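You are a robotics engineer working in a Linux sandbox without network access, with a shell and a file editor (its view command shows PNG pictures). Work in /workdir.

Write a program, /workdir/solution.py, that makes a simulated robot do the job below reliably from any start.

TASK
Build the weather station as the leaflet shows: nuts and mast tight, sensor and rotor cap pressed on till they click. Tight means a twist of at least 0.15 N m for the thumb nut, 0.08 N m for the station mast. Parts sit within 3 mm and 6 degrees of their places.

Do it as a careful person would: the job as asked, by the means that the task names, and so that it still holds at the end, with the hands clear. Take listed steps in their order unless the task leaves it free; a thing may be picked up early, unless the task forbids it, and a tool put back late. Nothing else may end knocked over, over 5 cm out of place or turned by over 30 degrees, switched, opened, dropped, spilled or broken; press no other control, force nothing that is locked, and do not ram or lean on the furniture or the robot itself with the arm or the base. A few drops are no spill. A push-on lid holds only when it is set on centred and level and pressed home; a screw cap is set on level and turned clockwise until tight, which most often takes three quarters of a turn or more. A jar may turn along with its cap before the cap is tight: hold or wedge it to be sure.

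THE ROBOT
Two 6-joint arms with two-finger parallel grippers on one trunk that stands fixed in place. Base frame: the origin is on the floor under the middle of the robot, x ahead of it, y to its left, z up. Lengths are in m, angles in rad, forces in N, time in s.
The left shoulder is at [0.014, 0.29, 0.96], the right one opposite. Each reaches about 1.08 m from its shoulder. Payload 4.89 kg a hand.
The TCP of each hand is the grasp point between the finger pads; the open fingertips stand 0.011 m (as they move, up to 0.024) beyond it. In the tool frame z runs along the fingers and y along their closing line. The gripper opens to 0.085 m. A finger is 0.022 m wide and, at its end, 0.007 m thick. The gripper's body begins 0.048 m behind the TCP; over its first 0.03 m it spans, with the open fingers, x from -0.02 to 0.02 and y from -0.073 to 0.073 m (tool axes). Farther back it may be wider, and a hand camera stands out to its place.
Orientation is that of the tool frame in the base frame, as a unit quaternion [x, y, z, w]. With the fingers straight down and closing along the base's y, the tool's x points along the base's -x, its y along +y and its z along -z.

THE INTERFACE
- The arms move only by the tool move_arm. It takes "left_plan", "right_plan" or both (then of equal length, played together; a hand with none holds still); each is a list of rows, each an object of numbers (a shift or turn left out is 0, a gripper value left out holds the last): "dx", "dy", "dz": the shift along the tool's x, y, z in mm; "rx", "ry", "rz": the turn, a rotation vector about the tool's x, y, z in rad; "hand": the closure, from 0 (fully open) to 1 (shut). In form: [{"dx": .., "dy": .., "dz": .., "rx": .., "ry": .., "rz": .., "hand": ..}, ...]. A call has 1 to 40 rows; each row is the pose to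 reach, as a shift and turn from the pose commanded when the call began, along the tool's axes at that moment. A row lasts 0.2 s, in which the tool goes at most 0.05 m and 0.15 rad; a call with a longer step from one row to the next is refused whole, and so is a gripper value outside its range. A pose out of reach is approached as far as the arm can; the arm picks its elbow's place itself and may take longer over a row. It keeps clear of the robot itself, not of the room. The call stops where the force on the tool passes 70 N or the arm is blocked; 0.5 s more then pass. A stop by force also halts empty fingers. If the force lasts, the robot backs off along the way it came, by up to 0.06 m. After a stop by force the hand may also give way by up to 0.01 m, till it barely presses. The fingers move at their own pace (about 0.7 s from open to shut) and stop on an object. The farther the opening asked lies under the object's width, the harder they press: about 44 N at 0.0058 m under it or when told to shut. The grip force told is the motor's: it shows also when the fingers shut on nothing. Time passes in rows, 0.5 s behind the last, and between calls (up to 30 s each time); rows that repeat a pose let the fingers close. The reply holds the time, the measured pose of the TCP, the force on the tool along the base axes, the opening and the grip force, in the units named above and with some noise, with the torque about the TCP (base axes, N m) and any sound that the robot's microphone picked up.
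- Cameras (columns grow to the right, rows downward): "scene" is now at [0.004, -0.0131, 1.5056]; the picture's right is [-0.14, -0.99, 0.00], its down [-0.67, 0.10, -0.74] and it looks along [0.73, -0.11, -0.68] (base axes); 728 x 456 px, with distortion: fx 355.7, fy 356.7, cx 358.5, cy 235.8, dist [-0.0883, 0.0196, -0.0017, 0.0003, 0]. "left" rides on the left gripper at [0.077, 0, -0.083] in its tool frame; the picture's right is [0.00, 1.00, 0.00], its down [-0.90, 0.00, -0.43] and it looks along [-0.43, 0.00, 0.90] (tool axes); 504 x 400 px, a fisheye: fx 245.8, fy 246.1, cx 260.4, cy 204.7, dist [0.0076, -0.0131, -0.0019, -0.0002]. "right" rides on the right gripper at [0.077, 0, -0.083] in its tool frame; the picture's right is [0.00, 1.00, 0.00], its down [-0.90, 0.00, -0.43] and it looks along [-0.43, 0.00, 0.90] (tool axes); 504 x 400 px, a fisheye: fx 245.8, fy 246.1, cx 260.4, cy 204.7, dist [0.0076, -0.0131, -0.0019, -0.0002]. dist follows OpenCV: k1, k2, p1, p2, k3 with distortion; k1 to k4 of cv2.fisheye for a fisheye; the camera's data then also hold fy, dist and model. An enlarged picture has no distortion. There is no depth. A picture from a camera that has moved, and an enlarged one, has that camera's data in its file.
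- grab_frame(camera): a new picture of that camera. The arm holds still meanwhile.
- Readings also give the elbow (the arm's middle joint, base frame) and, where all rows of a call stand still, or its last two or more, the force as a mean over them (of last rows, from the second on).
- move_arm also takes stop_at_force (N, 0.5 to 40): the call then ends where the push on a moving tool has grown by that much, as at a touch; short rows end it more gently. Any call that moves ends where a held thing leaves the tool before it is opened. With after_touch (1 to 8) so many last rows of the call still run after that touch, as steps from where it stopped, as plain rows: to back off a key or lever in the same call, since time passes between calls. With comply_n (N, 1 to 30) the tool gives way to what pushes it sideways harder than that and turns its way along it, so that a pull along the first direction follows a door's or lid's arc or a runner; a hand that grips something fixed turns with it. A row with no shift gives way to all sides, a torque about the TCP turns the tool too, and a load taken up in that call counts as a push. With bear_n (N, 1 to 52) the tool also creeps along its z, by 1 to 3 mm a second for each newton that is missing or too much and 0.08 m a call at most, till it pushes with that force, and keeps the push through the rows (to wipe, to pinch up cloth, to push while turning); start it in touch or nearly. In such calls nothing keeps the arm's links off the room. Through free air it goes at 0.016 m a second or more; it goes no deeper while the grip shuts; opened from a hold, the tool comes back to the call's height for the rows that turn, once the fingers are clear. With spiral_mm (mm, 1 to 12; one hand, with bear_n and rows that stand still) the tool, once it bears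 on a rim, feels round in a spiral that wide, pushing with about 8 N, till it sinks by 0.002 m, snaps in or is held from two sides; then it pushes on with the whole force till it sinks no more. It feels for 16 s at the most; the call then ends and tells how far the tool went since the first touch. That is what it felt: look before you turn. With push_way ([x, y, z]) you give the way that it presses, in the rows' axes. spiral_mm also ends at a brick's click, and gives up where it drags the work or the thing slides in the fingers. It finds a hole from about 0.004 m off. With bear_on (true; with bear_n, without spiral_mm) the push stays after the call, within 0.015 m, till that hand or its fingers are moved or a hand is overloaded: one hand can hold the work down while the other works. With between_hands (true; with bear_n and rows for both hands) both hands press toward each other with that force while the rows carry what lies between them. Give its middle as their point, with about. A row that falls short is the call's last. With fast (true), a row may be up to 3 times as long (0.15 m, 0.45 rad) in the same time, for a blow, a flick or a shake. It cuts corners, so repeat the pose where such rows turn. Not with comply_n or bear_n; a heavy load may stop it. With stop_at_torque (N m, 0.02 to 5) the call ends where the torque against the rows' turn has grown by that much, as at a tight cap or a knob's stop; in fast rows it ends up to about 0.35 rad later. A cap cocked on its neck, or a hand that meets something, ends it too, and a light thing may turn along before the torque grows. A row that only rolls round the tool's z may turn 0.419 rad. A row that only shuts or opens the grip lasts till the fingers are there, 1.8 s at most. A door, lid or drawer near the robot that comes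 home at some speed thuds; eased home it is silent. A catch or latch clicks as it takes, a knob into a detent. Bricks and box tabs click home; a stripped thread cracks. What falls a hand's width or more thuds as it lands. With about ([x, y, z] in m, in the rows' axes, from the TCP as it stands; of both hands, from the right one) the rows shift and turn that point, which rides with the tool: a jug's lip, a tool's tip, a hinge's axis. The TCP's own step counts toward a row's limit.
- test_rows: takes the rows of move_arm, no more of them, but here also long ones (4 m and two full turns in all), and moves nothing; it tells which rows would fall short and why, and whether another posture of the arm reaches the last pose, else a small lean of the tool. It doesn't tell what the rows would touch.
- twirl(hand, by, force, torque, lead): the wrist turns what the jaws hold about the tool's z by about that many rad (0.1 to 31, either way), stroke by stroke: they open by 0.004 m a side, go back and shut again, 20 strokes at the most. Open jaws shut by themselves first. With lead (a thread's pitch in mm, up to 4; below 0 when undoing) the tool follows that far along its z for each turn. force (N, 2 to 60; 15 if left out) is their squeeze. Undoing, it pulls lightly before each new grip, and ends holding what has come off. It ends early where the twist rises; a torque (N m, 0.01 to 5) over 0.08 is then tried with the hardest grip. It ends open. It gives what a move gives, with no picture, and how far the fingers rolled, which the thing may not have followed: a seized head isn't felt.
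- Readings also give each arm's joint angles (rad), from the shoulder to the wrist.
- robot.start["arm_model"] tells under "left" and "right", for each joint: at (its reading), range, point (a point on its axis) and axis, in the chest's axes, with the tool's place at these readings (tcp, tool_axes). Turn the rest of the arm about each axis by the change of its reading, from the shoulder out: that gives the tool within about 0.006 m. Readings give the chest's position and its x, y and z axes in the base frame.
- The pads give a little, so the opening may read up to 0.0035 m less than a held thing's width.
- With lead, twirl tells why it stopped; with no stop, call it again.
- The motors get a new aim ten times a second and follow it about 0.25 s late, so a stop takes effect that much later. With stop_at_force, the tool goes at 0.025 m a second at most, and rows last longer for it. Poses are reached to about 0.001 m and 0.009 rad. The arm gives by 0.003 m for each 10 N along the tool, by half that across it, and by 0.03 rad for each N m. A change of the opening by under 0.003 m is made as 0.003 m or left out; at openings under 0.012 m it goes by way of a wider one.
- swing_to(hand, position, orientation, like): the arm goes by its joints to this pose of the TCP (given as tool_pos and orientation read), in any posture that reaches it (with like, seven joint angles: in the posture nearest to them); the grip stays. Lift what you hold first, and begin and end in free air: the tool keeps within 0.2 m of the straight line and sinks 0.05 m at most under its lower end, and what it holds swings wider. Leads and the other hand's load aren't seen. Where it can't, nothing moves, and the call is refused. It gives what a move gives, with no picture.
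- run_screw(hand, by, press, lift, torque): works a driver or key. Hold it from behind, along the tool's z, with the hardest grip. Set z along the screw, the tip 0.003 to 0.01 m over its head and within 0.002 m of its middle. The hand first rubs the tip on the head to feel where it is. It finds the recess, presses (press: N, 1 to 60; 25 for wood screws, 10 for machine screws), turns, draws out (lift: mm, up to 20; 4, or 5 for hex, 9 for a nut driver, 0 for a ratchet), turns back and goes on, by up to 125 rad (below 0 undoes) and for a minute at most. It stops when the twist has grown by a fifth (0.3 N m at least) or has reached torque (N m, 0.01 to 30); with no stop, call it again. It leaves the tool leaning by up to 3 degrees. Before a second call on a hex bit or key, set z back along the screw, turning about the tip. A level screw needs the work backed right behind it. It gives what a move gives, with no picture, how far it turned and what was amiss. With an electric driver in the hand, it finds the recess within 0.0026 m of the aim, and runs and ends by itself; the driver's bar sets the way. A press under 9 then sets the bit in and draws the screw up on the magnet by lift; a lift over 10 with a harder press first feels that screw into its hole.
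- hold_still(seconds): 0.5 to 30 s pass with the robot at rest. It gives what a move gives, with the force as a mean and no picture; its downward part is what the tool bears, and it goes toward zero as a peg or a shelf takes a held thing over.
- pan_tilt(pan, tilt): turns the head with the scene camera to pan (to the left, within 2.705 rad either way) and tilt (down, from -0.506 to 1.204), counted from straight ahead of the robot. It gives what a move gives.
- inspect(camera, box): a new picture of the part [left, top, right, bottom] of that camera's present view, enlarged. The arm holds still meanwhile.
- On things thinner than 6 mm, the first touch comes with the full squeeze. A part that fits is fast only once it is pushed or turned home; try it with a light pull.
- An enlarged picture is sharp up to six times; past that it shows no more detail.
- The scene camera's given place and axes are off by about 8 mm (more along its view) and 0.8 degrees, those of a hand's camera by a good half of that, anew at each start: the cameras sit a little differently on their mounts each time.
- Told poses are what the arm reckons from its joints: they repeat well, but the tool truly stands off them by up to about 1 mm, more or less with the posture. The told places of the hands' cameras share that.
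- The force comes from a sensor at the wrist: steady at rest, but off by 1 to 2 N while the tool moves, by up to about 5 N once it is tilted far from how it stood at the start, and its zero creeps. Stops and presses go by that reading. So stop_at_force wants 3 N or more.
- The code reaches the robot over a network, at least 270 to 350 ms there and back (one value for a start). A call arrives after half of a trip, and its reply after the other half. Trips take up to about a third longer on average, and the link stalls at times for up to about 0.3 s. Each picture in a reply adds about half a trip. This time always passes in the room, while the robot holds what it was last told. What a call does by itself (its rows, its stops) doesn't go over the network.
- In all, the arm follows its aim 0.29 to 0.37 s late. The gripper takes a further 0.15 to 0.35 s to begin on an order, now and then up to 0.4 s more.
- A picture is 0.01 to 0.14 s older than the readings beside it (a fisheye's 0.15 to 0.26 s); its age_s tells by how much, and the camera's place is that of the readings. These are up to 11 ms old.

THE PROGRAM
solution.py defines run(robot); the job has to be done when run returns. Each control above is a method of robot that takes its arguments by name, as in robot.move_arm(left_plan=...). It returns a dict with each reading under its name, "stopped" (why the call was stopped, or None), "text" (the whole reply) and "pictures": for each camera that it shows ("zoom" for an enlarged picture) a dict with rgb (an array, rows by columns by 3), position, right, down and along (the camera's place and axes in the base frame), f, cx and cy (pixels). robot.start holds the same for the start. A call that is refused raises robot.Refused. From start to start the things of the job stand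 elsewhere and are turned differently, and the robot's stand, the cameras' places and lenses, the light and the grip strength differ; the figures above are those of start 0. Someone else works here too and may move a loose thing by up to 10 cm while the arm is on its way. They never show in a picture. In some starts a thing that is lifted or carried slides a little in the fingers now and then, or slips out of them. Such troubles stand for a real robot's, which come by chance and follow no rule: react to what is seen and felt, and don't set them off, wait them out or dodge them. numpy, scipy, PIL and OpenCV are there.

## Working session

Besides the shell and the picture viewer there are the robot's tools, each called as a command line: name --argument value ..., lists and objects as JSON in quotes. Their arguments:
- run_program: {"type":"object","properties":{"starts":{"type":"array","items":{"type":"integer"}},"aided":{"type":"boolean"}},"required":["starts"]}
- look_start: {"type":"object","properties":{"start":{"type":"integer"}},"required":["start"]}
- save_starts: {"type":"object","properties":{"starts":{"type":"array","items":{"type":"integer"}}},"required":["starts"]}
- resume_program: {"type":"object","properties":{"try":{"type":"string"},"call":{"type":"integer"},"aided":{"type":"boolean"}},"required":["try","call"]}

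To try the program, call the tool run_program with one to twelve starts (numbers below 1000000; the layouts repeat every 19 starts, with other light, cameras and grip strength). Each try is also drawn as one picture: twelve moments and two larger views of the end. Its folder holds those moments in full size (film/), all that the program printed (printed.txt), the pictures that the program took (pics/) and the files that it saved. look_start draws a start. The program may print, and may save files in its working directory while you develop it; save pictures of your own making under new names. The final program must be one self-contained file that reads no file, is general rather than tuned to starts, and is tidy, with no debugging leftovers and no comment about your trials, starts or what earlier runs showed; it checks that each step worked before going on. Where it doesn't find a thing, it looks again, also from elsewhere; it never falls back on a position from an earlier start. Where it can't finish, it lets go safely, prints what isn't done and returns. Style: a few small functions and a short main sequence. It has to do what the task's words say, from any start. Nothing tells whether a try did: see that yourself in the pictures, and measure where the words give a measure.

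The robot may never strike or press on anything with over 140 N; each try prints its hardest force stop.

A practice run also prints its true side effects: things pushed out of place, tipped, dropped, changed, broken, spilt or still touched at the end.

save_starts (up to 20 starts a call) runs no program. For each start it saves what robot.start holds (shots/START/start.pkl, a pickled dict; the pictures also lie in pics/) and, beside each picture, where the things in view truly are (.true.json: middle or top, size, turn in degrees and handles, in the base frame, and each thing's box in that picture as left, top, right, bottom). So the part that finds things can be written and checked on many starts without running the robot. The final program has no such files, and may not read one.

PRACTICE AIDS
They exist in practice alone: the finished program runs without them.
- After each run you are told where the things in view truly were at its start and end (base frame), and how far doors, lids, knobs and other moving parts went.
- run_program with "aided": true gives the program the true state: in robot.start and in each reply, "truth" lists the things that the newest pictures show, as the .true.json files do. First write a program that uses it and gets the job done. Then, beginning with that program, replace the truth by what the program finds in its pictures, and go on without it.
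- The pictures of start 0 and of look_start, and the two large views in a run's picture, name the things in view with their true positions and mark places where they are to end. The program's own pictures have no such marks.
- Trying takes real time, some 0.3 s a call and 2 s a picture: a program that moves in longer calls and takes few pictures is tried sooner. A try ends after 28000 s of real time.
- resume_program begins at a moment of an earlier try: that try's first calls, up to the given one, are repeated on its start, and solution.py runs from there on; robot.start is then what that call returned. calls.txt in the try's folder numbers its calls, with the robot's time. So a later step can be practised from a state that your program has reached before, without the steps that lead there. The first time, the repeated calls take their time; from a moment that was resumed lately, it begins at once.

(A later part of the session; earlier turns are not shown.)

```bash
cd /workdir && cat src/a_*.py src/b_*.py src/c_*.py
```

```text
"""Builds the weather station with two arms, guided by the hand cameras and by touch.

Lengths are in mm, angles in rad; a pose is a 4x4 matrix. Every thing is a model of convex
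solids, which serves to find it in pictures and to keep the hands clear of it.
"""
import collections
import contextlib
import functools
import itertools

import cv2
import numpy as np
from numpy import pi
from numpy.linalg import inv, norm
from scipy.spatial import ConvexHull
from scipy.spatial.transform import Rotation

# ---------------------------------------------------------------- geometry

AHEAD, LEFT, UP = np.eye(3)
TABLE = 740.


def unit(v):
    return v / (norm(v, axis=-1, keepdims=True) + 1e-12)


def pose(shift=(0, 0, 0), turn=(0, 0, 0)):
    """A pose, or an array of poses, from shifts and rotation vectors."""
    shift, turn = np.broadcast_arrays(np.asarray(shift, float), np.asarray(turn, float))
    T = np.zeros(shift.shape[:-1] + (4, 4))
    R = Rotation.from_rotvec(turn.reshape(-1, 3).copy()).as_matrix()
    T[..., :3, :3], T[..., :3, 3], T[..., 3, 3] = R.reshape(shift.shape + (3,)), shift, 1
    return T


def spin(angle):
    return pose(turn=np.multiply.outer(angle, UP))


def lifted(T, height):
    return pose(np.multiply.outer(height, UP)) @ T


def turn_of(T):
    return Rotation.from_matrix(T[..., :3, :3].copy()).as_rotvec()


def lean_of(T):
    """How far a tool is from pointing straight down."""
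    return np.arccos(-T[..., 2, 2].clip(-1, 1))


def carried(T, points):
    return points @ np.swapaxes(T[..., :3, :3], -1, -2) + T[..., None, :3, 3]


def point(T, p):
    return T[..., :3, :3] @ np.asarray(p, float) + T[..., :3, 3]


def down(place=(0, 0, 0), yaw=0., tilt=0.):
    """The tool pointing down; a tilt about the closing line leans it to its camera's side."""
    return pose(place) @ spin(yaw) @ pose(turn=np.multiply.outer(pi - tilt, LEFT))


def between(A, B, shares):
    """Poses at these shares of the straight way from A to B."""
    D = inv(A) @ B
    return A @ pose(np.outer(shares, D[:3, 3]), np.outer(shares, turn_of(D)))


# ---------------------------------------------------------------- the things' models

def ring(r, z, x=0., y=0., n=24):
    a = (np.arange(n) + .5) * 2 * pi / n
    return np.c_[x + r * np.cos(a), y + r * np.sin(a), np.full(n, z)]


def lathe(*profile, **place):
    return np.vstack([ring(r, z, **place) for r, z in profile])


def rod(r, bottom, top, x=0., y=0.):
    return lathe((r, bottom), (r, top), x=x, y=y, n=12)


def dome(r, height, z):
    return [(r * np.cos(a), z + height * np.sin(a)) for a in np.linspace(0, 1.4, 6)]


def box(xs, ys, zs):
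    return np.array(list(itertools.product(xs, ys, zs)), float)


def slab(length, width, r, z):
    corners = ring(r, z, n=16)
    return corners + np.sign(corners) * [length / 2 - r, width / 2 - r, 0]


def bore(r, bottom, top, **place):
    """Both rims of a hole that goes through."""
    return [ring(r, top, n=16, **place), ring(r, bottom, n=16, **place)[::-1]]


COMPASS = unit(np.delete(box(*[(-1, 0, 1)] * 3), 13, 0))


class Shape:
    """Convex solids, each with its colour, and lines on their faces such as the rims of holes."""

    def __init__(self, solids, lines=(), step=1.5):
        self.colours, self.solids = zip(*solids)
        self.lines = lines
        self.corners = np.vstack(self.solids)
        self.middle = (self.corners.min(0) + self.corners.max(0)) / 2
        self.radius = norm(self.corners - self.middle, axis=1).max()
        self.planes, edges = [], []
        for V in self.solids:
            hull = ConvexHull(V)
            N = hull.equations[:, :3]
            bevels = np.c_[COMPASS, -(V @ COMPASS.T).max(0)]
            self.planes.append(np.unique(np.vstack([hull.equations, bevels]).round(4), axis=0))
            edges += [(V[face[j - 1]], V[face[j - 2]], N[f], N[g])
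                      for f, face in enumerate(hull.simplices)
                      for j, g in enumerate(hull.neighbors[f]) if g > f and N[f] @ N[g] < .9999]
        for L in lines:
            normal = unit(np.cross(L[1] - L[0], L[2] - L[1]))
            edges += [(a, b, normal, 0 * normal) for a, b in zip(L, np.roll(L, 1, 0))]
        A, B, N1, N2 = map(np.array, zip(*edges))
        length = norm(B - A, axis=1)
        count = np.ceil(length / step).astype(int)
        i = np.repeat(np.arange(len(count)), count)
        share = np.concatenate([(np.arange(n) + .5) / n for n in count])
        self.points = A[i] + (B - A)[i] * share[:, None]
        self.spans, self.faces = ((B - A) / count[:, None])[i], (N1[i], N2[i])
        self.sharp = (N1 * N2).sum(1)[i] < .8

    def entry(self, eye, points):
        """At what share of the way from the eye to each point a solid is met; inf for none."""
        first = np.full(len(points), np.inf)
        for Q in self.planes:
            start = Q[:, :3] @ eye + Q[:, 3] + .05
            rate = (points - eye) @ Q[:, :3].T + 1e-9
            enter = np.where(rate < 0, -start / rate, 0).max(1)
            leave = np.where(rate > 0, -start / rate, np.inf).min(1)
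            first = np.where(enter < leave, np.minimum(first, enter), first)
        return first

    def distance(self, points):
        return np.hstack([np.min([(part @ Q[:, :3].T + Q[:, 3]).max(1) for Q in self.planes], 0)
                          for part in np.array_split(points, len(points) // 2000 + 1)])

    def outline(self, eye):
        """Which of the edge points show from the eye."""
        one, two = (((eye - self.points) * N).sum(1) > 0 for N in self.faces)
        i = np.flatnonzero((one != two) | (one & self.sharp))
        return i[self.entry(eye, self.points[i]) > 1]


def tube(side, top, r, height, hole):
    profile = (r - .7, 0), (r, .7), (r, height - .7), (r - .7, height)
    return Shape([(side, lathe(*profile[:3])), (top, lathe(*profile[2:]))], bore(hole, 0, height))


def plate(colour, solids=(), lines=()):
    shell = np.vstack([slab(120.3, 54.4, 9, 0), slab(120.3, 54.4, 9, 8.3), slab(109, 43.1, 3, 14)])
    holes = [ring(3.2, 14, x, n=16) for x in (-ROD_X, ROD_X)]
    return Shape([(colour, shell), *solids], [*holes, *lines], 2.5)


def board(length, width, peg_top, pegs, blocks=(), lines=()):
    solids = [box((-length / 2, length / 2), (-width / 2, width / 2), (0, 8)), *blocks,
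              *[rod(2.4, 8, peg_top, x, y) for x, y in pegs]]
    return Shape([('wood', V) for V in solids], lines, 3)


def cup_shape():
    """The origin is on the peg under the block; x runs to the bowl, which opens toward y."""
    def bowl(P):
        return P[:, [1, 2, 0]] * [1, -1, 1] + [43, 1.7, 4]
    solids = [box((-2.8, 2.8), (-2.8, 2.8), (-13, 0)), box((-4, 11), (-5.5, 5.5), (0, 8)),
              box((11, 27.7), (-1.6, 1.6), (0, 8)), bowl(lathe(*dome(16, 16, 0)))]
    return Shape([('yellow', V) for V in solids], [bowl(ring(14.2, 0))])


def vane_shape():
    def level(P):
        return P[:, [2, 0, 1]] + [0, 0, 9]
    fin = np.array([(x, y, z) for y in (-1.1, 1.1) for x, z in
                    ((-32.6, 7), (-32.6, 11), (-61, 28), (-77.5, 28), (-77.5, 1.7), (-61, 1.7))])
    return Shape([('orange', fin), ('orange', level(rod(3.2, -36, 30))),
                  ('orange', lathe((9.9, 0), (9.9, 17.5))),
                  ('steel', level(lathe((5.4, 30), (1, 49.5), n=12)))], bore(3, 0, 17.5))


ROD_X = 38
SOCKETS = spin(np.arange(3) * 2 * pi / 3) @ pose((13.45, 0, 16))
SHAPES = dict(
    foot=Shape([('green', box((-80.3, 80.3), (-60.3, 60.3), (0, 12))),
                ('green', lathe((20, 12), (20, 46))),
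                ('white', box((-54, 54), (-21.1, 21.1), (46.5, 49.3))),
                ('steel', rod(2.8, 50, 58.3)),
                *[('steel', rod(2.8, 50, 125, x)) for x in (-ROD_X, ROD_X)]], step=3),
    sensor=Shape([('red', lathe((7.1, 0), (8, .9), (8, 10.8), (6.6, 12))),
                  ('red', lathe((6.6, 12), (8, 12.8), (8, 21), (6.5, 22.6))),
                  ('brass', lathe((6.5, 22.6), (6.5, 32.8), (5.1, 34)))], [ring(3.2, 0)[::-1]]),
    spacer=tube('dim', 'grey', 7.5, 16, 3.35),
    louvre=plate('white', lines=[ring(11.7, 14)]),
    roof=plate('blue', solids=[('steel', rod(3.1, 14, 26))]),
    nut=Shape([('yellow', lathe((7.2, 0), (7.2, 4.6))),
               ('yellow', lathe((12.2, 4.6), (12.6, 5), (12.6, 13.4), (12.2, 13.8)))],
              bore(3.2, 0, 13.8)),
    mast=Shape([('steel', lathe((10, 0), (10, 50.5))), ('sky', lathe((10, 50.5), (9, 51.5))),
                ('steel', rod(2.8, 51.5, 120)), ('sky', rod(2.5, 120, 121))], step=2),
    vane=vane_shape(),
    collar=tube('yellow', 'yellow', 9, 18, 3.25),
    hub=Shape([('grey', lathe((24.9, 0), (24.9, 16), n=48))],
              [*bore(3.2, 0, 16), *carried(SOCKETS, ring(4.3, 0, n=4))]),
    cup=cup_shape(),
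    cap=Shape([('grey', lathe((12.8, 0), *dome(12.8, 7.4, 9)))], [ring(3.2, 0)[::-1]]),
    peg_board=board(160, 136, 16, itertools.product((-54, 0, 54), (-48, 0, 48))),
    rotor_board=board(170, 260, 22, [(60, 35), (3, -108), (-11, -45), (-59, -106)],
                      [box((-26.5, 8), (-2, 124.5), (8, 23.5))],
                      [ring(4.3, 23.5, -3, y, n=4) for y in (10, 60, 110)]),
    leaflet=Shape([('white', np.array([(x, y, z) for y in (-210, 210)
                                       for x, z in ((-85, 0), (85, 0), (69, 300))]))], step=8),
    finger=Shape([('grey', np.vstack([box((-11.5, 11.5), (-.3, 8), (.5,)),
                                      box((-11.5, 11.5), (-.3, 14), (-12, -40))])),
                  ('grey', np.vstack([box((-20, 20), (1, 20), (-34,)),
                                      box((-20, 20), (-4, 45), (-65, -100))]))], step=20),
    palm=Shape([('grey', box((-20, 20), (-45, 45), (-48, -100)))], step=50),
    wrist=Shape([('grey', rod(39, -200, -85)), ('grey', box((-58, 105), (-22, 22), (-80, -120))),
                 ('grey', rod(60, -300, -195))], step=50),
)

# The ways in which a thing can lie, and how many turns about its axis leave it the same.
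UPRIGHT, FLIPPED, LYING = np.eye(4), pose(turn=(pi, 0, 0)), pose(turn=(0, pi / 2, 0))
ROLLED = pose(turn=(pi / 2, 0, 0))
RESTS = dict(
    sensor=[UPRIGHT, LYING, FLIPPED], spacer=[UPRIGHT, LYING], louvre=[UPRIGHT, FLIPPED],
    roof=[UPRIGHT, FLIPPED], nut=[UPRIGHT, LYING, FLIPPED], mast=[UPRIGHT, LYING],
    vane=[UPRIGHT, ROLLED, inv(ROLLED)], collar=[UPRIGHT, LYING], hub=[UPRIGHT, LYING, FLIPPED],
    cup=[pose(turn=(0, -.17, 0)) @ ROLLED, pose(turn=(0, .08, 0)) @ inv(ROLLED)],
    cap=[UPRIGHT, LYING, FLIPPED], foot=[UPRIGHT], peg_board=[UPRIGHT], rotor_board=[UPRIGHT],
    leaflet=[UPRIGHT])
# A fallen thing may also end up like this, but nothing is set down so.
PERCHES = dict(cup=[UPRIGHT, pose(turn=(0, -.26, 0)) @ FLIPPED],
               vane=[pose(turn=(0, .15, 0)) @ FLIPPED])
ROUND = 24
TURNS = dict(sensor=ROUND, spacer=ROUND, nut=ROUND, mast=ROUND, collar=ROUND, cap=ROUND, hub=3,
             louvre=2, roof=2, foot=2, peg_board=2, leaflet=1, rotor_board=1, vane=1, cup=1)
BOARDS, PLATES = ('rotor_board', 'peg_board'), ('louvre', 'roof')
FIXTURES = 'leaflet', *BOARDS
LARGE = *FIXTURES, 'foot', *PLATES


# ---------------------------------------------------------------- seeing

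# Logarithms of red/green, blue/green and green, each against the table top's colour.
COLOURS = dict(
    table=[(.03, .04, -.1), (-.01, .1, -.26)], wood=[(-.03, -.15, .48), (-.05, -.21, -.03)],
    grass=[(-.27, -.5, -.23)], green=[(-.42, .08, .03), (-.31, .02, -.35)], blue=[(-.47, .38, .34)],
    white=[(-.21, .17, .81), (-.14, .06, .87)], red=[(.58, .01, -.29)],
    grey=[(-.22, .24, -.15), (-.2, .23, -.64), (-.14, .18, -1.22)],
    yellow=[(.03, -.55, .24), (.15, -1, -.4)], orange=[(.38, -.32, .19), (.6, -.78, -.41)])
MOUNT_SPREAD = np.array([3, 3, 8, .008, .008, .008])


class Thing:
    """A thing at a pose. Its credit tells how sure it is that the thing is there."""

    def __init__(self, kind, T):
        self.kind, self.shape, self.T, self.credit = kind, SHAPES[kind], T, np.inf

    @property
    def middle(self):
        return point(self.T, self.shape.middle)

    @property
    def corners(self):
        return carried(self.T, self.shape.corners)

    def distance(self, points):
        return self.shape.distance(carried(inv(self.T), points))

    def entry(self, eye, points):
        back = inv(self.T)
        return self.shape.entry(point(back, eye), carried(back, points))


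class Camera:
    """What is learnt of a hand's camera: how it truly sits, and how it renders the table."""

    def __init__(self):
        self.error, self.table = np.eye(4), None


class View:
    """A picture. Near things are those that the hands had before the camera when it was taken."""

    def __init__(self, picture, camera, near=()):
        self.camera, self.near, self.told = camera, list(near), np.eye(4)
        self.told[:3] = np.array([picture[k] for k in ('right', 'down', 'along', 'position')]).T
        self.told[:3, 3] *= 1000
        self.f, self.centre = picture['f'], np.array([picture['cx'], picture['cy']])
        self.rgb = cv2.GaussianBlur(picture['rgb'].astype(np.float32), (0, 0), 1)
        self.size, self.soft = np.array(self.rgb.shape[1::-1]), np.sqrt(self.rgb + 8)
        if camera.table is None:
            camera.table = np.median(self.rgb[100:-100, 100:-100], (0, 1))

    @property
    def C(self):
        return self.told @ self.camera.error

    @property
    def eye(self):
        return self.C[:3, 3]

    def project(self, points):
        C = self.C
        local = (points - C[:3, 3]) @ C[:3, :3]
        return self.centre + self.f * local[..., :2] / np.maximum(local[..., 2:], 5)

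    def ray(self, pixel):
        return unit(self.C[:3, :3] @ np.r_[(pixel - self.centre) / self.f, 1])

    def scale(self, place):
        """Pixels to the mm there."""
        return self.f / norm(place - self.eye)

    def holds(self, pixels, border=4):
        return ((pixels >= border) & (pixels < self.size - border)).all(-1)

    def colours(self):
        """For each colour a picture: 1 where it surely is, -1 where it surely is not."""
        log = np.log((self.rgb + 4) / (self.camera.table + 4)).transpose(2, 0, 1)
        a, b, light = log[0] - log[1], log[2] - log[1], log[1]
        far = np.sqrt([np.min([(a - A) ** 2 + (b - B) ** 2 + .06 * (light - L) ** 2
                               for A, B, L in samples], 0) for samples in COLOURS.values()])
        best, second = np.partition(far, 1, axis=0)[:2]
        lead = np.clip((np.where(far == best, second, best) - far) / .07, -1, 1)
        found = dict(zip(COLOURS, lead))
        found['sky'] = np.max([found[c] for c in ('white', 'grey', 'blue')], 0)
        found['steel'], found['dim'] = found['white'].clip(-.1), found['grey'].clip(-.3)
        found['red'] = np.maximum(found['red'], found['orange'].clip(-1, 0))
        found['brass'] = np.maximum(found['yellow'], found['wood']).clip(-.1, .1)
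        return found

    def share_of(self, colour, points):
        """For each row of points: how surely, on average, the colour shows there."""
        pixels = np.float32(self.project(points))
        return cv2.remap(self.colours()[colour], pixels, None, cv2.INTER_NEAREST).mean(1)

    def edge_field(self):
        """The picture's edges as vectors, each turned by twice its normal's angle."""
        slope = cv2.Sobel(self.soft, -1, 1, 0) + 1j * cv2.Sobel(self.soft, -1, 0, 1)
        square = (slope ** 2).sum(2) / 16
        return np.dstack([square.real, square.imag]) / (abs(square) + .1)[..., None]

    def paint(self, things, corner=(0, 0), size=None):
        """A picture of the things: their solids' numbers, counted from 1."""
        labels = np.zeros((self.size if size is None else size)[::-1], np.uint8)
        solids = [carried(thing.T, V) for thing in things for V in thing.shape.solids]
        for k in np.argsort([V[:, 2].max() for V in solids]):
            hull = cv2.convexHull(np.int32((self.project(solids[k]) - corner) * 8))
            cv2.fillConvexPoly(labels, hull, int(k) + 1, shift=3)
        return labels

    def edges(self, thing, others):
        """The thing's edge points that show, with the piece of edge that each stands for."""
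        eye = self.eye
        i = thing.shape.outline(point(inv(thing.T), eye))
        i = i[self.holds(self.project(carried(thing.T, thing.shape.points[i])))]
        way = unit(thing.middle - eye)
        for other in [o for o in self.near + others if o is not thing]:
            if norm(np.cross(other.middle - eye, way)) < other.shape.radius + thing.shape.radius:
                i = i[other.entry(eye, carried(thing.T, thing.shape.points[i])) > .995]
        return thing.shape.points[i], thing.shape.spans[i]


def traced(view, T, points, spans):
    """Edge points in the picture: their pixels, the edge's direction there and its length."""
    pixels = view.project(carried(T, points))
    along = view.project(carried(T, points + spans)) - pixels
    return pixels, unit(along), norm(along, axis=-1)


def nearest_edges(view, pixels, along, reach):
    """Across each model edge: how far off the picture's edge lies, and how clear it is."""
    across = along[:, ::-1] * [1, -1]
    steps = np.arange(-reach - 2, reach + 3.)
    profile = 0
    for side in (-1.2, 0, 1.2):
        at = np.float32((pixels + side * along)[:, None] + across[:, None] * steps[:, None])
        profile += cv2.remap(view.soft, at, None, cv2.INTER_LINEAR, borderMode=cv2.BORDER_REPLICATE)
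    slope = norm(profile[:, 2:] - profile[:, :-2], axis=2) / 3
    before, mid, after = slope[:, :-2], slope[:, 1:-1], slope[:, 2:]
    merit = np.sqrt(np.minimum(mid, 1)) * np.exp(-(steps[2:-2] / reach) ** 2)
    merit *= (mid >= before) & (mid >= after) & (mid > .12)
    best = np.arange(len(mid)), merit.argmax(1)
    a, b, c = before[best], mid[best], after[best]
    offset = steps[2:-2][best[1]] + np.clip(.5 * (a - c) / (a - 2 * b + c - 1e-9), -.5, .5)
    return offset, np.clip(b / .5, 0, 1) * (merit[best] > 0)


def edge_terms(view, thing, guide, edges, reach):
    """For least squares: each edge point's miss, its weight, its place, and how a shift moves it.

    The picture's edges are sought near those of the guide.
    """
    pixels, along, length = traced(view, guide.T, *edges)
    miss, clear = nearest_edges(view, pixels, along, reach)
    weight = clear * length / (1 + (miss * 3 / reach) ** 2) * 60 / (length.sum() + 100)
    C, X, across = view.C, carried(thing.T, edges[0]), along[:, ::-1] * [1, -1]
    miss += ((pixels - view.project(X)) * across).sum(1)
    pull = np.c_[across * view.f, -(across * (pixels - view.centre)).sum(1)] @ C[:3, :3].T
    return miss, weight, X, pull / ((X - C[:3, 3]) @ C[:3, 2])[:, None]


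def twist_rows(frame, X, pull):
    return np.c_[pull @ frame[:3, :3], np.cross(X - frame[:3, 3], pull) @ frame[:3, :3]]


def twisted(frame, twist):
    return frame @ pose(twist[..., :3], twist[..., 3:]) @ inv(frame)


def agreement(thing, views, others):
    """The share of the thing's edges that the pictures bear out, and those edges' length."""
    found, total = 0, 1e-6
    for view in views:
        pixels, along, length = traced(view, thing.T, *view.edges(thing, others))
        if len(pixels):
            miss, clear = nearest_edges(view, pixels, along, 3)
            scale = view.scale(thing.middle)
            found += length @ (clear * np.exp(-(miss / (1 + .15 * scale)) ** 2)) / scale
            total += length.sum() / scale
    return found / total, total / len(views)


def fit(thing, views, others, spread, frame=None, reaches=(5, 4, 3, 3), start=np.zeros(6),
        guides=None, camera=None):
    """Moves the thing onto the pictures' edges by a twist in the frame, and gives that twist.

    The spread tells how large a twist is to be expected. With a camera, its place on the hand is
    corrected too.
    """
    frame = pose(thing.middle) if frame is None else frame
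    spread = np.r_[spread, MOUNT_SPREAD * (1 if camera else 1e-6)]
    T, twist = thing.T, np.r_[start, np.zeros(6)]
    thing.T = twisted(frame, twist[:6]) @ T
    for k, reach in enumerate(reaches):
        leads = guides if guides and k == 0 else [thing] * len(views)
        if k in (0, 1, 4):
            shown = [view.edges(lead, others) for view, lead in zip(views, leads)]
        H, g = np.diag(spread ** -2), -twist / spread ** 2
        for view, lead, edges in zip(views, leads, shown):
            if len(edges[0]):
                miss, weight, X, pull = edge_terms(view, thing, lead, edges, reach)
                J = np.c_[twist_rows(frame, X, pull), -twist_rows(view.C, X, pull)]
                H, g = H + J.T @ (weight[:, None] * J), g + J.T @ (weight * miss)
        step = np.linalg.solve(H, g)
        twist = twist + step
        thing.T = twisted(frame, twist[:6]) @ T
        if camera:
            camera.error = camera.error @ pose(step[6:9], step[9:])
    return twist[:6]


def sweep(thing, views, others, spread, frame):
    """The twist, of many tried, that lays the thing's edges best on the pictures'."""
    chance, best = np.random.default_rng(0), np.zeros((1, 6))
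    shown = [view.edges(thing, others) for view in views]
    shown = [[part[::len(part) // 120 + 1] for part in edges] for edges in shown]
    for width in (1, .5, .25, .12):
        twists = chance.choice(best, 300) + width * spread * chance.normal(size=(300, 6))
        T, score = twisted(frame, twists) @ thing.T, -.003 * norm(twists / spread, axis=1) ** 2
        for view, edges in zip(views, shown):
            if len(edges[0]):
                blur = 1 + .4 * width * spread[:3].max() * view.scale(thing.middle)
                pixels, along, length = traced(view, T, *edges)
                field = cv2.remap(cv2.GaussianBlur(view.edge_field, (0, 0), blur),
                                  np.float32(pixels), None, cv2.INTER_LINEAR) @ (1, 1j)
                match = -(field * (along @ (1, -1j)) ** 2).real * blur ** .5
                score += (match * length).sum(1) / length.sum(1) / len(views)
        best = twists[np.argsort(-score)[:12]]
    return best[0]


def settle(thing, views, others, *spreads, frame=None):
    """Fits the thing from where it is thought to be and from the best of a sweep.

    A later, wider spread wins only where it fits clearly better. Gives the share of the thing's
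    edges that the pictures bear out.
    """
    frame = pose(thing.middle) if frame is None else frame
    before, results = thing.T, []
    for rank, spread in enumerate(map(np.array, spreads)):
        thing.T = before
        for start in (np.zeros(6), sweep(thing, views, others, spread, frame)):
            thing.T = before
            twist = fit(thing, views, others, spread, frame, start=start)
            share = agreement(thing, views, others)[0]
            results.append((share - .06 * rank - .003 * norm(twist / spread) ** 2, share, thing.T))
    _, share, thing.T = max(results, key=lambda result: result[0])
    return share
```

```bash
cd /workdir && cat src/d_*.py
```

```text
# ---------------------------------------------------------------- finding things

# For each colour: the kinds that show it, with the least patch, in square mm, that each gives.
SIGNS = dict(
    green=dict(foot=6000), blue=dict(roof=2500), white=dict(louvre=2500), orange=dict(vane=150),
    red=dict(sensor=90), yellow=dict(cup=550, nut=200, collar=100),
    grey=dict(hub=600, cap=220, spacer=70, mast=40), sky=dict(mast=40))
SIGN = {kind: colour for colour, kinds in SIGNS.items() for kind in kinds}
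KIT = dict(foot=1, sensor=1, spacer=6, louvre=2, roof=1, nut=2, mast=1, vane=1, collar=1, hub=1,
           cup=3, cap=1)


def resting(kind, rest, yaw, place):
    """A thing that lies in that way, with its middle over the place on which it stands."""
    thing = Thing(kind, spin(yaw) @ rest)
    thing.T = pose(place - np.r_[thing.middle[:2], thing.corners[:, 2].min()]) @ thing.T
    return thing


def yaws(kind, rest):
    """The turns on the table that give the thing another outline."""
    if abs(rest[2, 2]) < .9:
        return np.arange(0, 2 * pi, pi / 12)
    return [0.] if TURNS[kind] > 2 else np.arange(0, 2 * pi / TURNS[kind], pi / 18)


def alike(kind, T):
    """The poses that cannot be told from this one."""
    return T @ spin(np.arange(TURNS[kind]) * 2 * pi / TURNS[kind])


def wobble(kind):
    """How much the lean of a thing on a flat top may differ from that of its model."""
    return .04 if kind in ('cup', 'vane') else .001


def supports(things, kinds):
    """Those of the things that one of these kinds may lie on."""
    return [t for t in things if t.kind in LARGE and t.kind not in kinds]


def ground(view, pixel, things):
    """Where the sight through a pixel meets the table or one of the things."""
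    ray = view.ray(pixel)
    end = view.eye + ray * (TABLE - view.eye[2]) / min(ray[2], -.05)
    share = min([1] + [thing.entry(view.eye, end[None])[0] for thing in things])
    return view.eye + share * (end - view.eye)


def slide_to(thing, view, pixel):
    ray, middle = view.ray(pixel), thing.middle
    thing.T = pose(view.eye + ray * (middle[2] - view.eye[2]) / ray[2] - middle) @ thing.T


def colour_match(thing, view, colours, reach):
    """Slides the thing to where it covers the most of its colours. Gives that area, and its own."""
    pixels = view.project(thing.corners)
    low = np.int32(np.clip(pixels.min(0) - 1, -reach, view.size))
    size = np.int32(np.clip(pixels.max(0) + 2, 0, view.size + reach)) - low
    if size.min() < 2:
        return 0, 1
    labels, score = view.paint([thing], low, size), 0
    crop = np.float32([[1, 0, reach - low[0]], [0, 1, reach - low[1]]])
    for colour in set(thing.shape.colours):
        mask = np.float32([0] + [c == colour for c in thing.shape.colours])[labels]
        patch = cv2.warpAffine(colours[colour], crop, (size + 2 * reach).tolist(), flags=0)
        score += cv2.matchTemplate(patch, mask, cv2.TM_CCORR)
    shift = np.array(cv2.minMaxLoc(score)[3]) - reach
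    slide_to(thing, view, view.project(thing.middle) + shift)
    area = view.scale(thing.middle) ** 2
    return score.max() / area, max(np.count_nonzero(labels), 1) / area


def explain(view, colours, things):
    """Takes what the things account for out of the colour pictures, and gives those."""
    owners = np.repeat(range(len(things)), [len(thing.shape.solids) for thing in things])
    owners = np.r_[-1, owners][view.paint(things)]
    for k in set(np.unique(owners)) - {-1}:
        thing, shown = things[k], np.uint8(owners == k)
        holes = np.zeros_like(shown)
        for line in thing.shape.lines:
            cv2.fillConvexPoly(holes, np.int32(view.project(carried(thing.T, line))), 1)
        margin = np.ones([2 * int(2 * view.scale(thing.middle) + 1.5) + 1] * 2)
        covered, holes = (cv2.dilate(mask, margin) > 0 for mask in (shown, holes & shown))
        own = {*thing.shape.colours, 'steel', 'sky'} if thing.kind in KIT else (
            {'wood'} if thing.kind in BOARDS else set(colours))
        for colour, picture in colours.items():
            mask = covered if colour.replace('dim', 'grey') in own else holes
            picture[mask] = np.minimum(picture[mask], 0) * (thing.kind in FIXTURES)
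    return colours


def unexplained(view, things):
    return explain(view, view.colours(), things + view.near)


def blobs(view, picture):
    """The patches of a colour, largest first: middle pixel, size, pixel count, wholly in view."""
    _, _, stats, middles = cv2.connectedComponentsWithStats(np.uint8(picture > .15))
    return [(middles[k], stats[k, 2:4].max(), stats[k, 4],
             view.holds(np.array([stats[k, :2], stats[k, :2] + stats[k, 2:4]]), 1).all())
            for k in 1 + np.argsort(-stats[1:, 4]) if stats[k, 4] > 25]


def guesses(kinds, view, colours, pixel, base, reach, many=False):
    """The likeliest distinct ways for such things to lie at a pixel, by their colours."""
    tried, ranked, (least, apart) = [], [], (.5, .5) if many else (.7, 1.5)
    for kind, rests in kinds.items():
        for thing in [resting(kind, rest, yaw, base) for rest in rests for yaw in yaws(kind, rest)]:
            slide_to(thing, view, pixel)
            tried.append((*colour_match(thing, view, colours, reach), thing))
    tried.sort(key=lambda guess: -guess[0])
    for score, own, thing in tried:
        turns = (turn_of(inv(t.T) @ thing.T) for *_, t in ranked if t.kind == thing.kind)
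        if score > least * tried[0][0] > 0 and all(norm(turn) > apart for turn in turns):
            ranked.append((score, own, thing))
    return ranked


def overlap(one, other):
    """Whether a new find stands where a part is known to be. A plate may lie on a smaller part."""
    if (other.kind in BOARDS or one.kind in PLATES and other.kind not in LARGE
            or norm(one.middle - other.middle) > one.shape.radius + other.shape.radius):
        return False
    cores = carried(one.T, np.array([V.mean(0) for V in one.shape.solids]))
    return other.distance(np.vstack([one.corners, cores])).min() < -4 or (
        other.distance(cores).min() < 1)


def identify(kinds, views, colours, pixel, reach, others, raised=False):
    """What lies at a pixel of the first view, if anything. With two views it is told closely."""
    view, close, under, finds = views[0], len(views) > 1, supports(others, kinds), []

    def merit(thing, score, own):
        share, length = agreement(thing, views, others)
        thing.credit = share + .5 * score / own
        gap = clearance(thing.corners[None], 0, under)[0]
        doubt = np.interp(gap, (-8, -1.5, 1.5, 12), (1.1, .5, .5, .6)) if close else .2
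        return (share - doubt) * length + 4 * np.sqrt(score) + 7 * (thing.T[2, 2] > .9)
    ways = guesses(kinds, view, colours, pixel, ground(view, pixel, under), reach, close)
    for score, own, thing in ways[:None if close else 6]:
        colour_match(thing, view, colours, 8)
        lean = wobble(thing.kind)
        if raised or thing.kind == 'mast':
            settle(thing, views, others, (4, 4, 6, *[.08 if raised else .005] * 3))
        fit(thing, views, others, (3, 3, .5, lean, lean, .2), reaches=(6, 4, 3, 3))
        finds.append([merit(thing, score, own), thing, score, own])
    finds[2:] = sorted(finds[2:], key=lambda find: -find[0])[:3]
    for find in finds if close else ():
        thing, lean = find[1], wobble(find[1].kind)
        settle(thing, views, others, (2, 2, 3, lean, lean, .03), (3, 3, 4, .12, .12, .08))
        if thing.kind == 'hub':
            find_sockets(thing, views, others)
        find[0] = merit(*find[1:])
    for _, thing, *_ in sorted(finds, key=lambda find: -find[0]):
        surer = [other for other in others if other.credit > thing.credit]
        if thing.credit > .6 and not any(overlap(thing, other) for other in surer):
            return thing


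def guide(thing, view, colours, others, reach=25.):
    """The thing as this one picture alone would place it."""
    copy = Thing(thing.kind, thing.T)
    colour_match(copy, view, colours, int(reach * view.scale(copy.middle)))
    fit(copy, [view], others, (5, 5, 8, .02, .02, .05), reaches=(8, 6, 4, 3))
    return copy


class Scene:
    """The table top and the things on it; the station is the foot and what has been put on it."""

    def __init__(self):
        overhead = dict(rgb=np.zeros((260, 560, 3)), position=(.9, -.15, 30.74), right=-LEFT,
                        down=-AHEAD, along=-UP, f=1e4, cx=280, cy=130)
        self.plan = View(overhead, Camera())
        self.fixtures, self.station, self.loose = [], [], []
        self.depths, self.site, self.last_seen, self.gone = None, None, {}, []
        self.upset = {'sensor', 'spacer', 'collar', 'cup'}
        self.begin_step()

    def begin_step(self):
        """A step keeps track of the kinds it lost, the grips that failed and the spots it used."""
        self.lost, self.failed_grips, self.used_spots = set(), [], []

    def things(self, but=None):
        return [t for t in self.fixtures + self.station + self.loose if t is not but]

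    def admit(self, thing, group):
        self.loose[:] = [other for other in self.loose if not overlap(thing, other)]
        group.append(thing)

    def lose(self, thing):
        """Notes that a part has got away: it may lie in any way, and even on the station."""
        self.upset.add(thing.kind)
        self.lost.add(thing.kind)
        self.last_seen[thing.kind] = thing.middle
        self.gone.append(thing.middle)

    def on_station(self, place):
        return bool(self.station) and all(abs(point(inv(self.station[0].T), place)[:2]) < (83, 63))

    def floor(self):
        """The height above which a hand meets nothing that may have been overlooked."""
        return TABLE + (30 if any(thing.kind == 'mast' for thing in self.things()) else 125)

    def chart(self, views):
        """Finds the table top, the leaflet and the boards in pictures of all of it."""
        colours = self.flattened(views)
        top = cv2.morphologyEx(np.uint8(colours['grass'] < 0), cv2.MORPH_OPEN, np.ones((25, 25)))
        top = cv2.morphologyEx(top, cv2.MORPH_CLOSE, np.ones((15, 15)))
        self.depths = 3 * cv2.distanceTransform(np.pad(top[1:-1, 1:-1], 1), cv2.DIST_L2, 3)
        self.fixtures, self.loose = [], []
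        for kind in FIXTURES:
            self.fixtures.append(self.fixture(kind, colours, views))
            colours['wood'][self.plan.paint(self.fixtures[-1:]) > 0] = -1

    def flattened(self, views):
        """Colour pictures of the table as from far above, 3 mm to the pixel."""
        rows, columns = np.indices((260, 560))
        places = np.dstack([1290 - 3. * rows, 690 - 3. * columns, np.full(rows.shape, TABLE + 4)])
        colours = {c: np.full(rows.shape, unseen, np.float32)
                   for c, unseen in dict(wood=-.5, white=0, grass=1).items()}
        nearest = np.inf
        for view in views:
            pixels, seen = np.float32(view.project(places)), view.colours()
            seen.update(wood=seen['wood'] + .5, white=seen['white'].clip(0) - seen['table'].clip(0))
            distance = np.where(view.holds(pixels), norm(places - view.eye, axis=2), np.inf)
            better, nearest = distance < nearest, np.minimum(distance, nearest)
            for c in colours:
                colours[c][better] = cv2.remap(seen[c], pixels, None, cv2.INTER_LINEAR)[better]
        return colours

    def fixture(self, kind, colours, views):
        """The leaflet, which faces the robot, or one of the boards that the parts came on."""
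        rough = guesses({kind: [UPRIGHT]}, self.plan, colours, self.plan.centre, TABLE * UP, 230)
        options = [Thing(kind, T) for T in rough[0][2].T @ spin(np.array([0, pi]))
                   if kind != 'leaflet' or T[0, 0] >= 0]
        if kind == 'leaflet':
            options = [Thing(kind, options[0].T @ spin(yaw)) for yaw in (-.3, -.15, 0, .15, .3)]
        for thing in options:
            fit(thing, views, self.fixtures, (9, 9, .1, 1e-4, 1e-4, .1),
                reaches=(16, 12, 8, 6, 4, 3))
        return max(options, key=lambda thing: agreement(thing, views, self.fixtures)[0])

    def inland(self, places):
        """How far places lie inside the table's edge."""
        pixels = np.int32(self.plan.project(places).clip(0, self.plan.size - 1))
        return self.depths[pixels[..., 1], pixels[..., 0]]

    def sought(self, colour):
        """The kinds that a patch of that colour may be, with the ways in which they may lie."""
        known = [thing.kind for thing in self.station]
        known += [thing.kind for thing in self.loose if thing.kind in ('foot', 'mast')]
        return {kind: RESTS[kind] + PERCHES.get(kind, []) if kind in self.upset else [UPRIGHT]
                for kind in SIGNS[colour] if known.count(kind) < KIT[kind]}

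    def forget(self, view, things):
        """Drops those of the things that should show in the picture and don't."""
        colours = view.colours()
        for thing in [t for t in things if view.holds(view.project(t.corners)).all()]:
            copy, others = Thing(thing.kind, thing.T), self.things(but=thing)
            if len(view.edges(copy, others)[0]) > .6 * len(view.edges(copy, [])[0]) > 0:
                score, own = colour_match(copy, view, colours, int(4 * view.scale(copy.middle)))
                if score < .15 * own and agreement(thing, [view], others)[0] < .3:
                    self.loose.remove(thing)
                    self.gone.append(thing.middle)

    def discover(self, view, signs=SIGNS):
        """Adds the things that show in the picture and are not yet known."""
        colours = unexplained(view, self.things())
        for colour in signs:
            tried = []
            while self.sought(colour) and (
                    new := [b for b in blobs(view, colours[colour]) if b[1:3] not in tried]):
                pixel, size, count, whole = new[0]
                tried.append((size, count))
                base = ground(view, pixel, supports(self.things(), ()))
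                scale = view.scale(base)
                kinds = {kind: rests for kind, rests in self.sought(colour).items()
                         if count > SIGNS[colour][kind] * scale ** 2
                         and size < 7 * SHAPES[kind].radius * scale
                         and (kind in self.lost or not self.on_station(base))}
                if whole and self.inland(base) > 0 and (thing := identify(
                        kinds, [view], colours, pixel, int(size * .4) + 6, self.things())):
                    if view.holds(view.project(thing.middle), 20):
                        self.admit(thing, self.loose)
                    explain(view, colours, [thing])

    def locate(self, thing, views):
        """Tells from two close views, the first from above, what the thing is and how it lies."""
        self.loose.remove(thing)
        others, kinds, finds = self.things(), self.sought(SIGN[thing.kind]), []
        for raised, order in itertools.product((False, True), (views, views[::-1])):
            pixel, reach = order[0].project(thing.middle), int(10 * order[0].scale(thing.middle))
            colours = unexplained(order[0], others)
            if find := identify(kinds, order, colours, pixel, reach, others, raised):
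                find.credit = .5 + agreement(find, views, others)[0]
                finds.append(find)
                if find.credit > 1:
                    break
        if not finds:
            return None if self.on_station(thing.middle) else self.discover(views[0])
        thing = max(finds, key=lambda find: find.credit)
        thing.T = lifted(thing.T, max(TABLE - thing.corners[:, 2].min(), 0))
        if TURNS[thing.kind] == ROUND:
            thing.T = thing.T @ spin(np.arctan2(thing.T[2, 1], thing.T[2, 0]))
        self.admit(thing, self.loose)
        return thing

    def move_station(self, host, before):
        """What was put on after the host goes along with it."""
        for rider in self.station[self.station.index(host) + 1:]:
            rider.T = host.T @ inv(before) @ rider.T

    def sight(self, host, view):
        """Finds anew where a part of the station is. Gives how well the picture bears that out."""
        before = host.T
        share = settle(host, [view], self.station, (1.2, 1.2, .7, .001, .001, .01))
        host.T = lifted(host.T, before[2, 3] - host.T[2, 3])
        self.move_station(host, before)
        return share

    def follow_rotor(self, hub, view):
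        """Finds how the hub has turned on its spindle: roughly by its cups, then by its sockets."""
        before, cups = hub.T, sum(thing.kind == 'cup' for thing in self.station)
        if cups:
            block = box(np.arange(-4, 12), np.arange(-5, 6), [8])
            blocks = carried(SOCKETS[:cups], block).reshape(-1, 3)
            turns = before @ spin(np.arange(-pi, pi, .02))
            hub.T = turns[view.share_of('yellow', carried(turns, blocks)).argmax()]
            self.move_station(hub, before)
        before = hub.T
        find_sockets(hub, [view], self.station, .15 if cups else 1)
        self.move_station(hub, before)

    def refind_station(self, view):
        """Follows the station if it has been shifted."""
        foot = self.station[0]
        if agreement(foot, [view], self.station)[0] < .35:
            before, reach = foot.T, int(110 * view.scale(foot.middle))
            if found := identify({'foot': [UPRIGHT]}, [view], view.colours(),
                                 view.project(foot.middle), reach, self.fixtures):
                foot.T = max(alike('foot', found.T), key=lambda T: T[:3, 0] @ before[:3, 0])
                self.move_station(foot, before)


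def find_sockets(hub, views, others, reach=1.):
    """Turns the hub about its axis to where its sockets show."""
    results = []
    for T in hub.T @ spin(np.arange(-reach, reach + .01, .1)):
        hub.T = T
        fit(hub, views, others, (.5, .5, .3, .001, .001, .1), T, reaches=(6, 4, 3))
        results.append((agreement(hub, views, others)[0], hub.T))
    hub.T = max(results, key=lambda result: result[0])[1]
```

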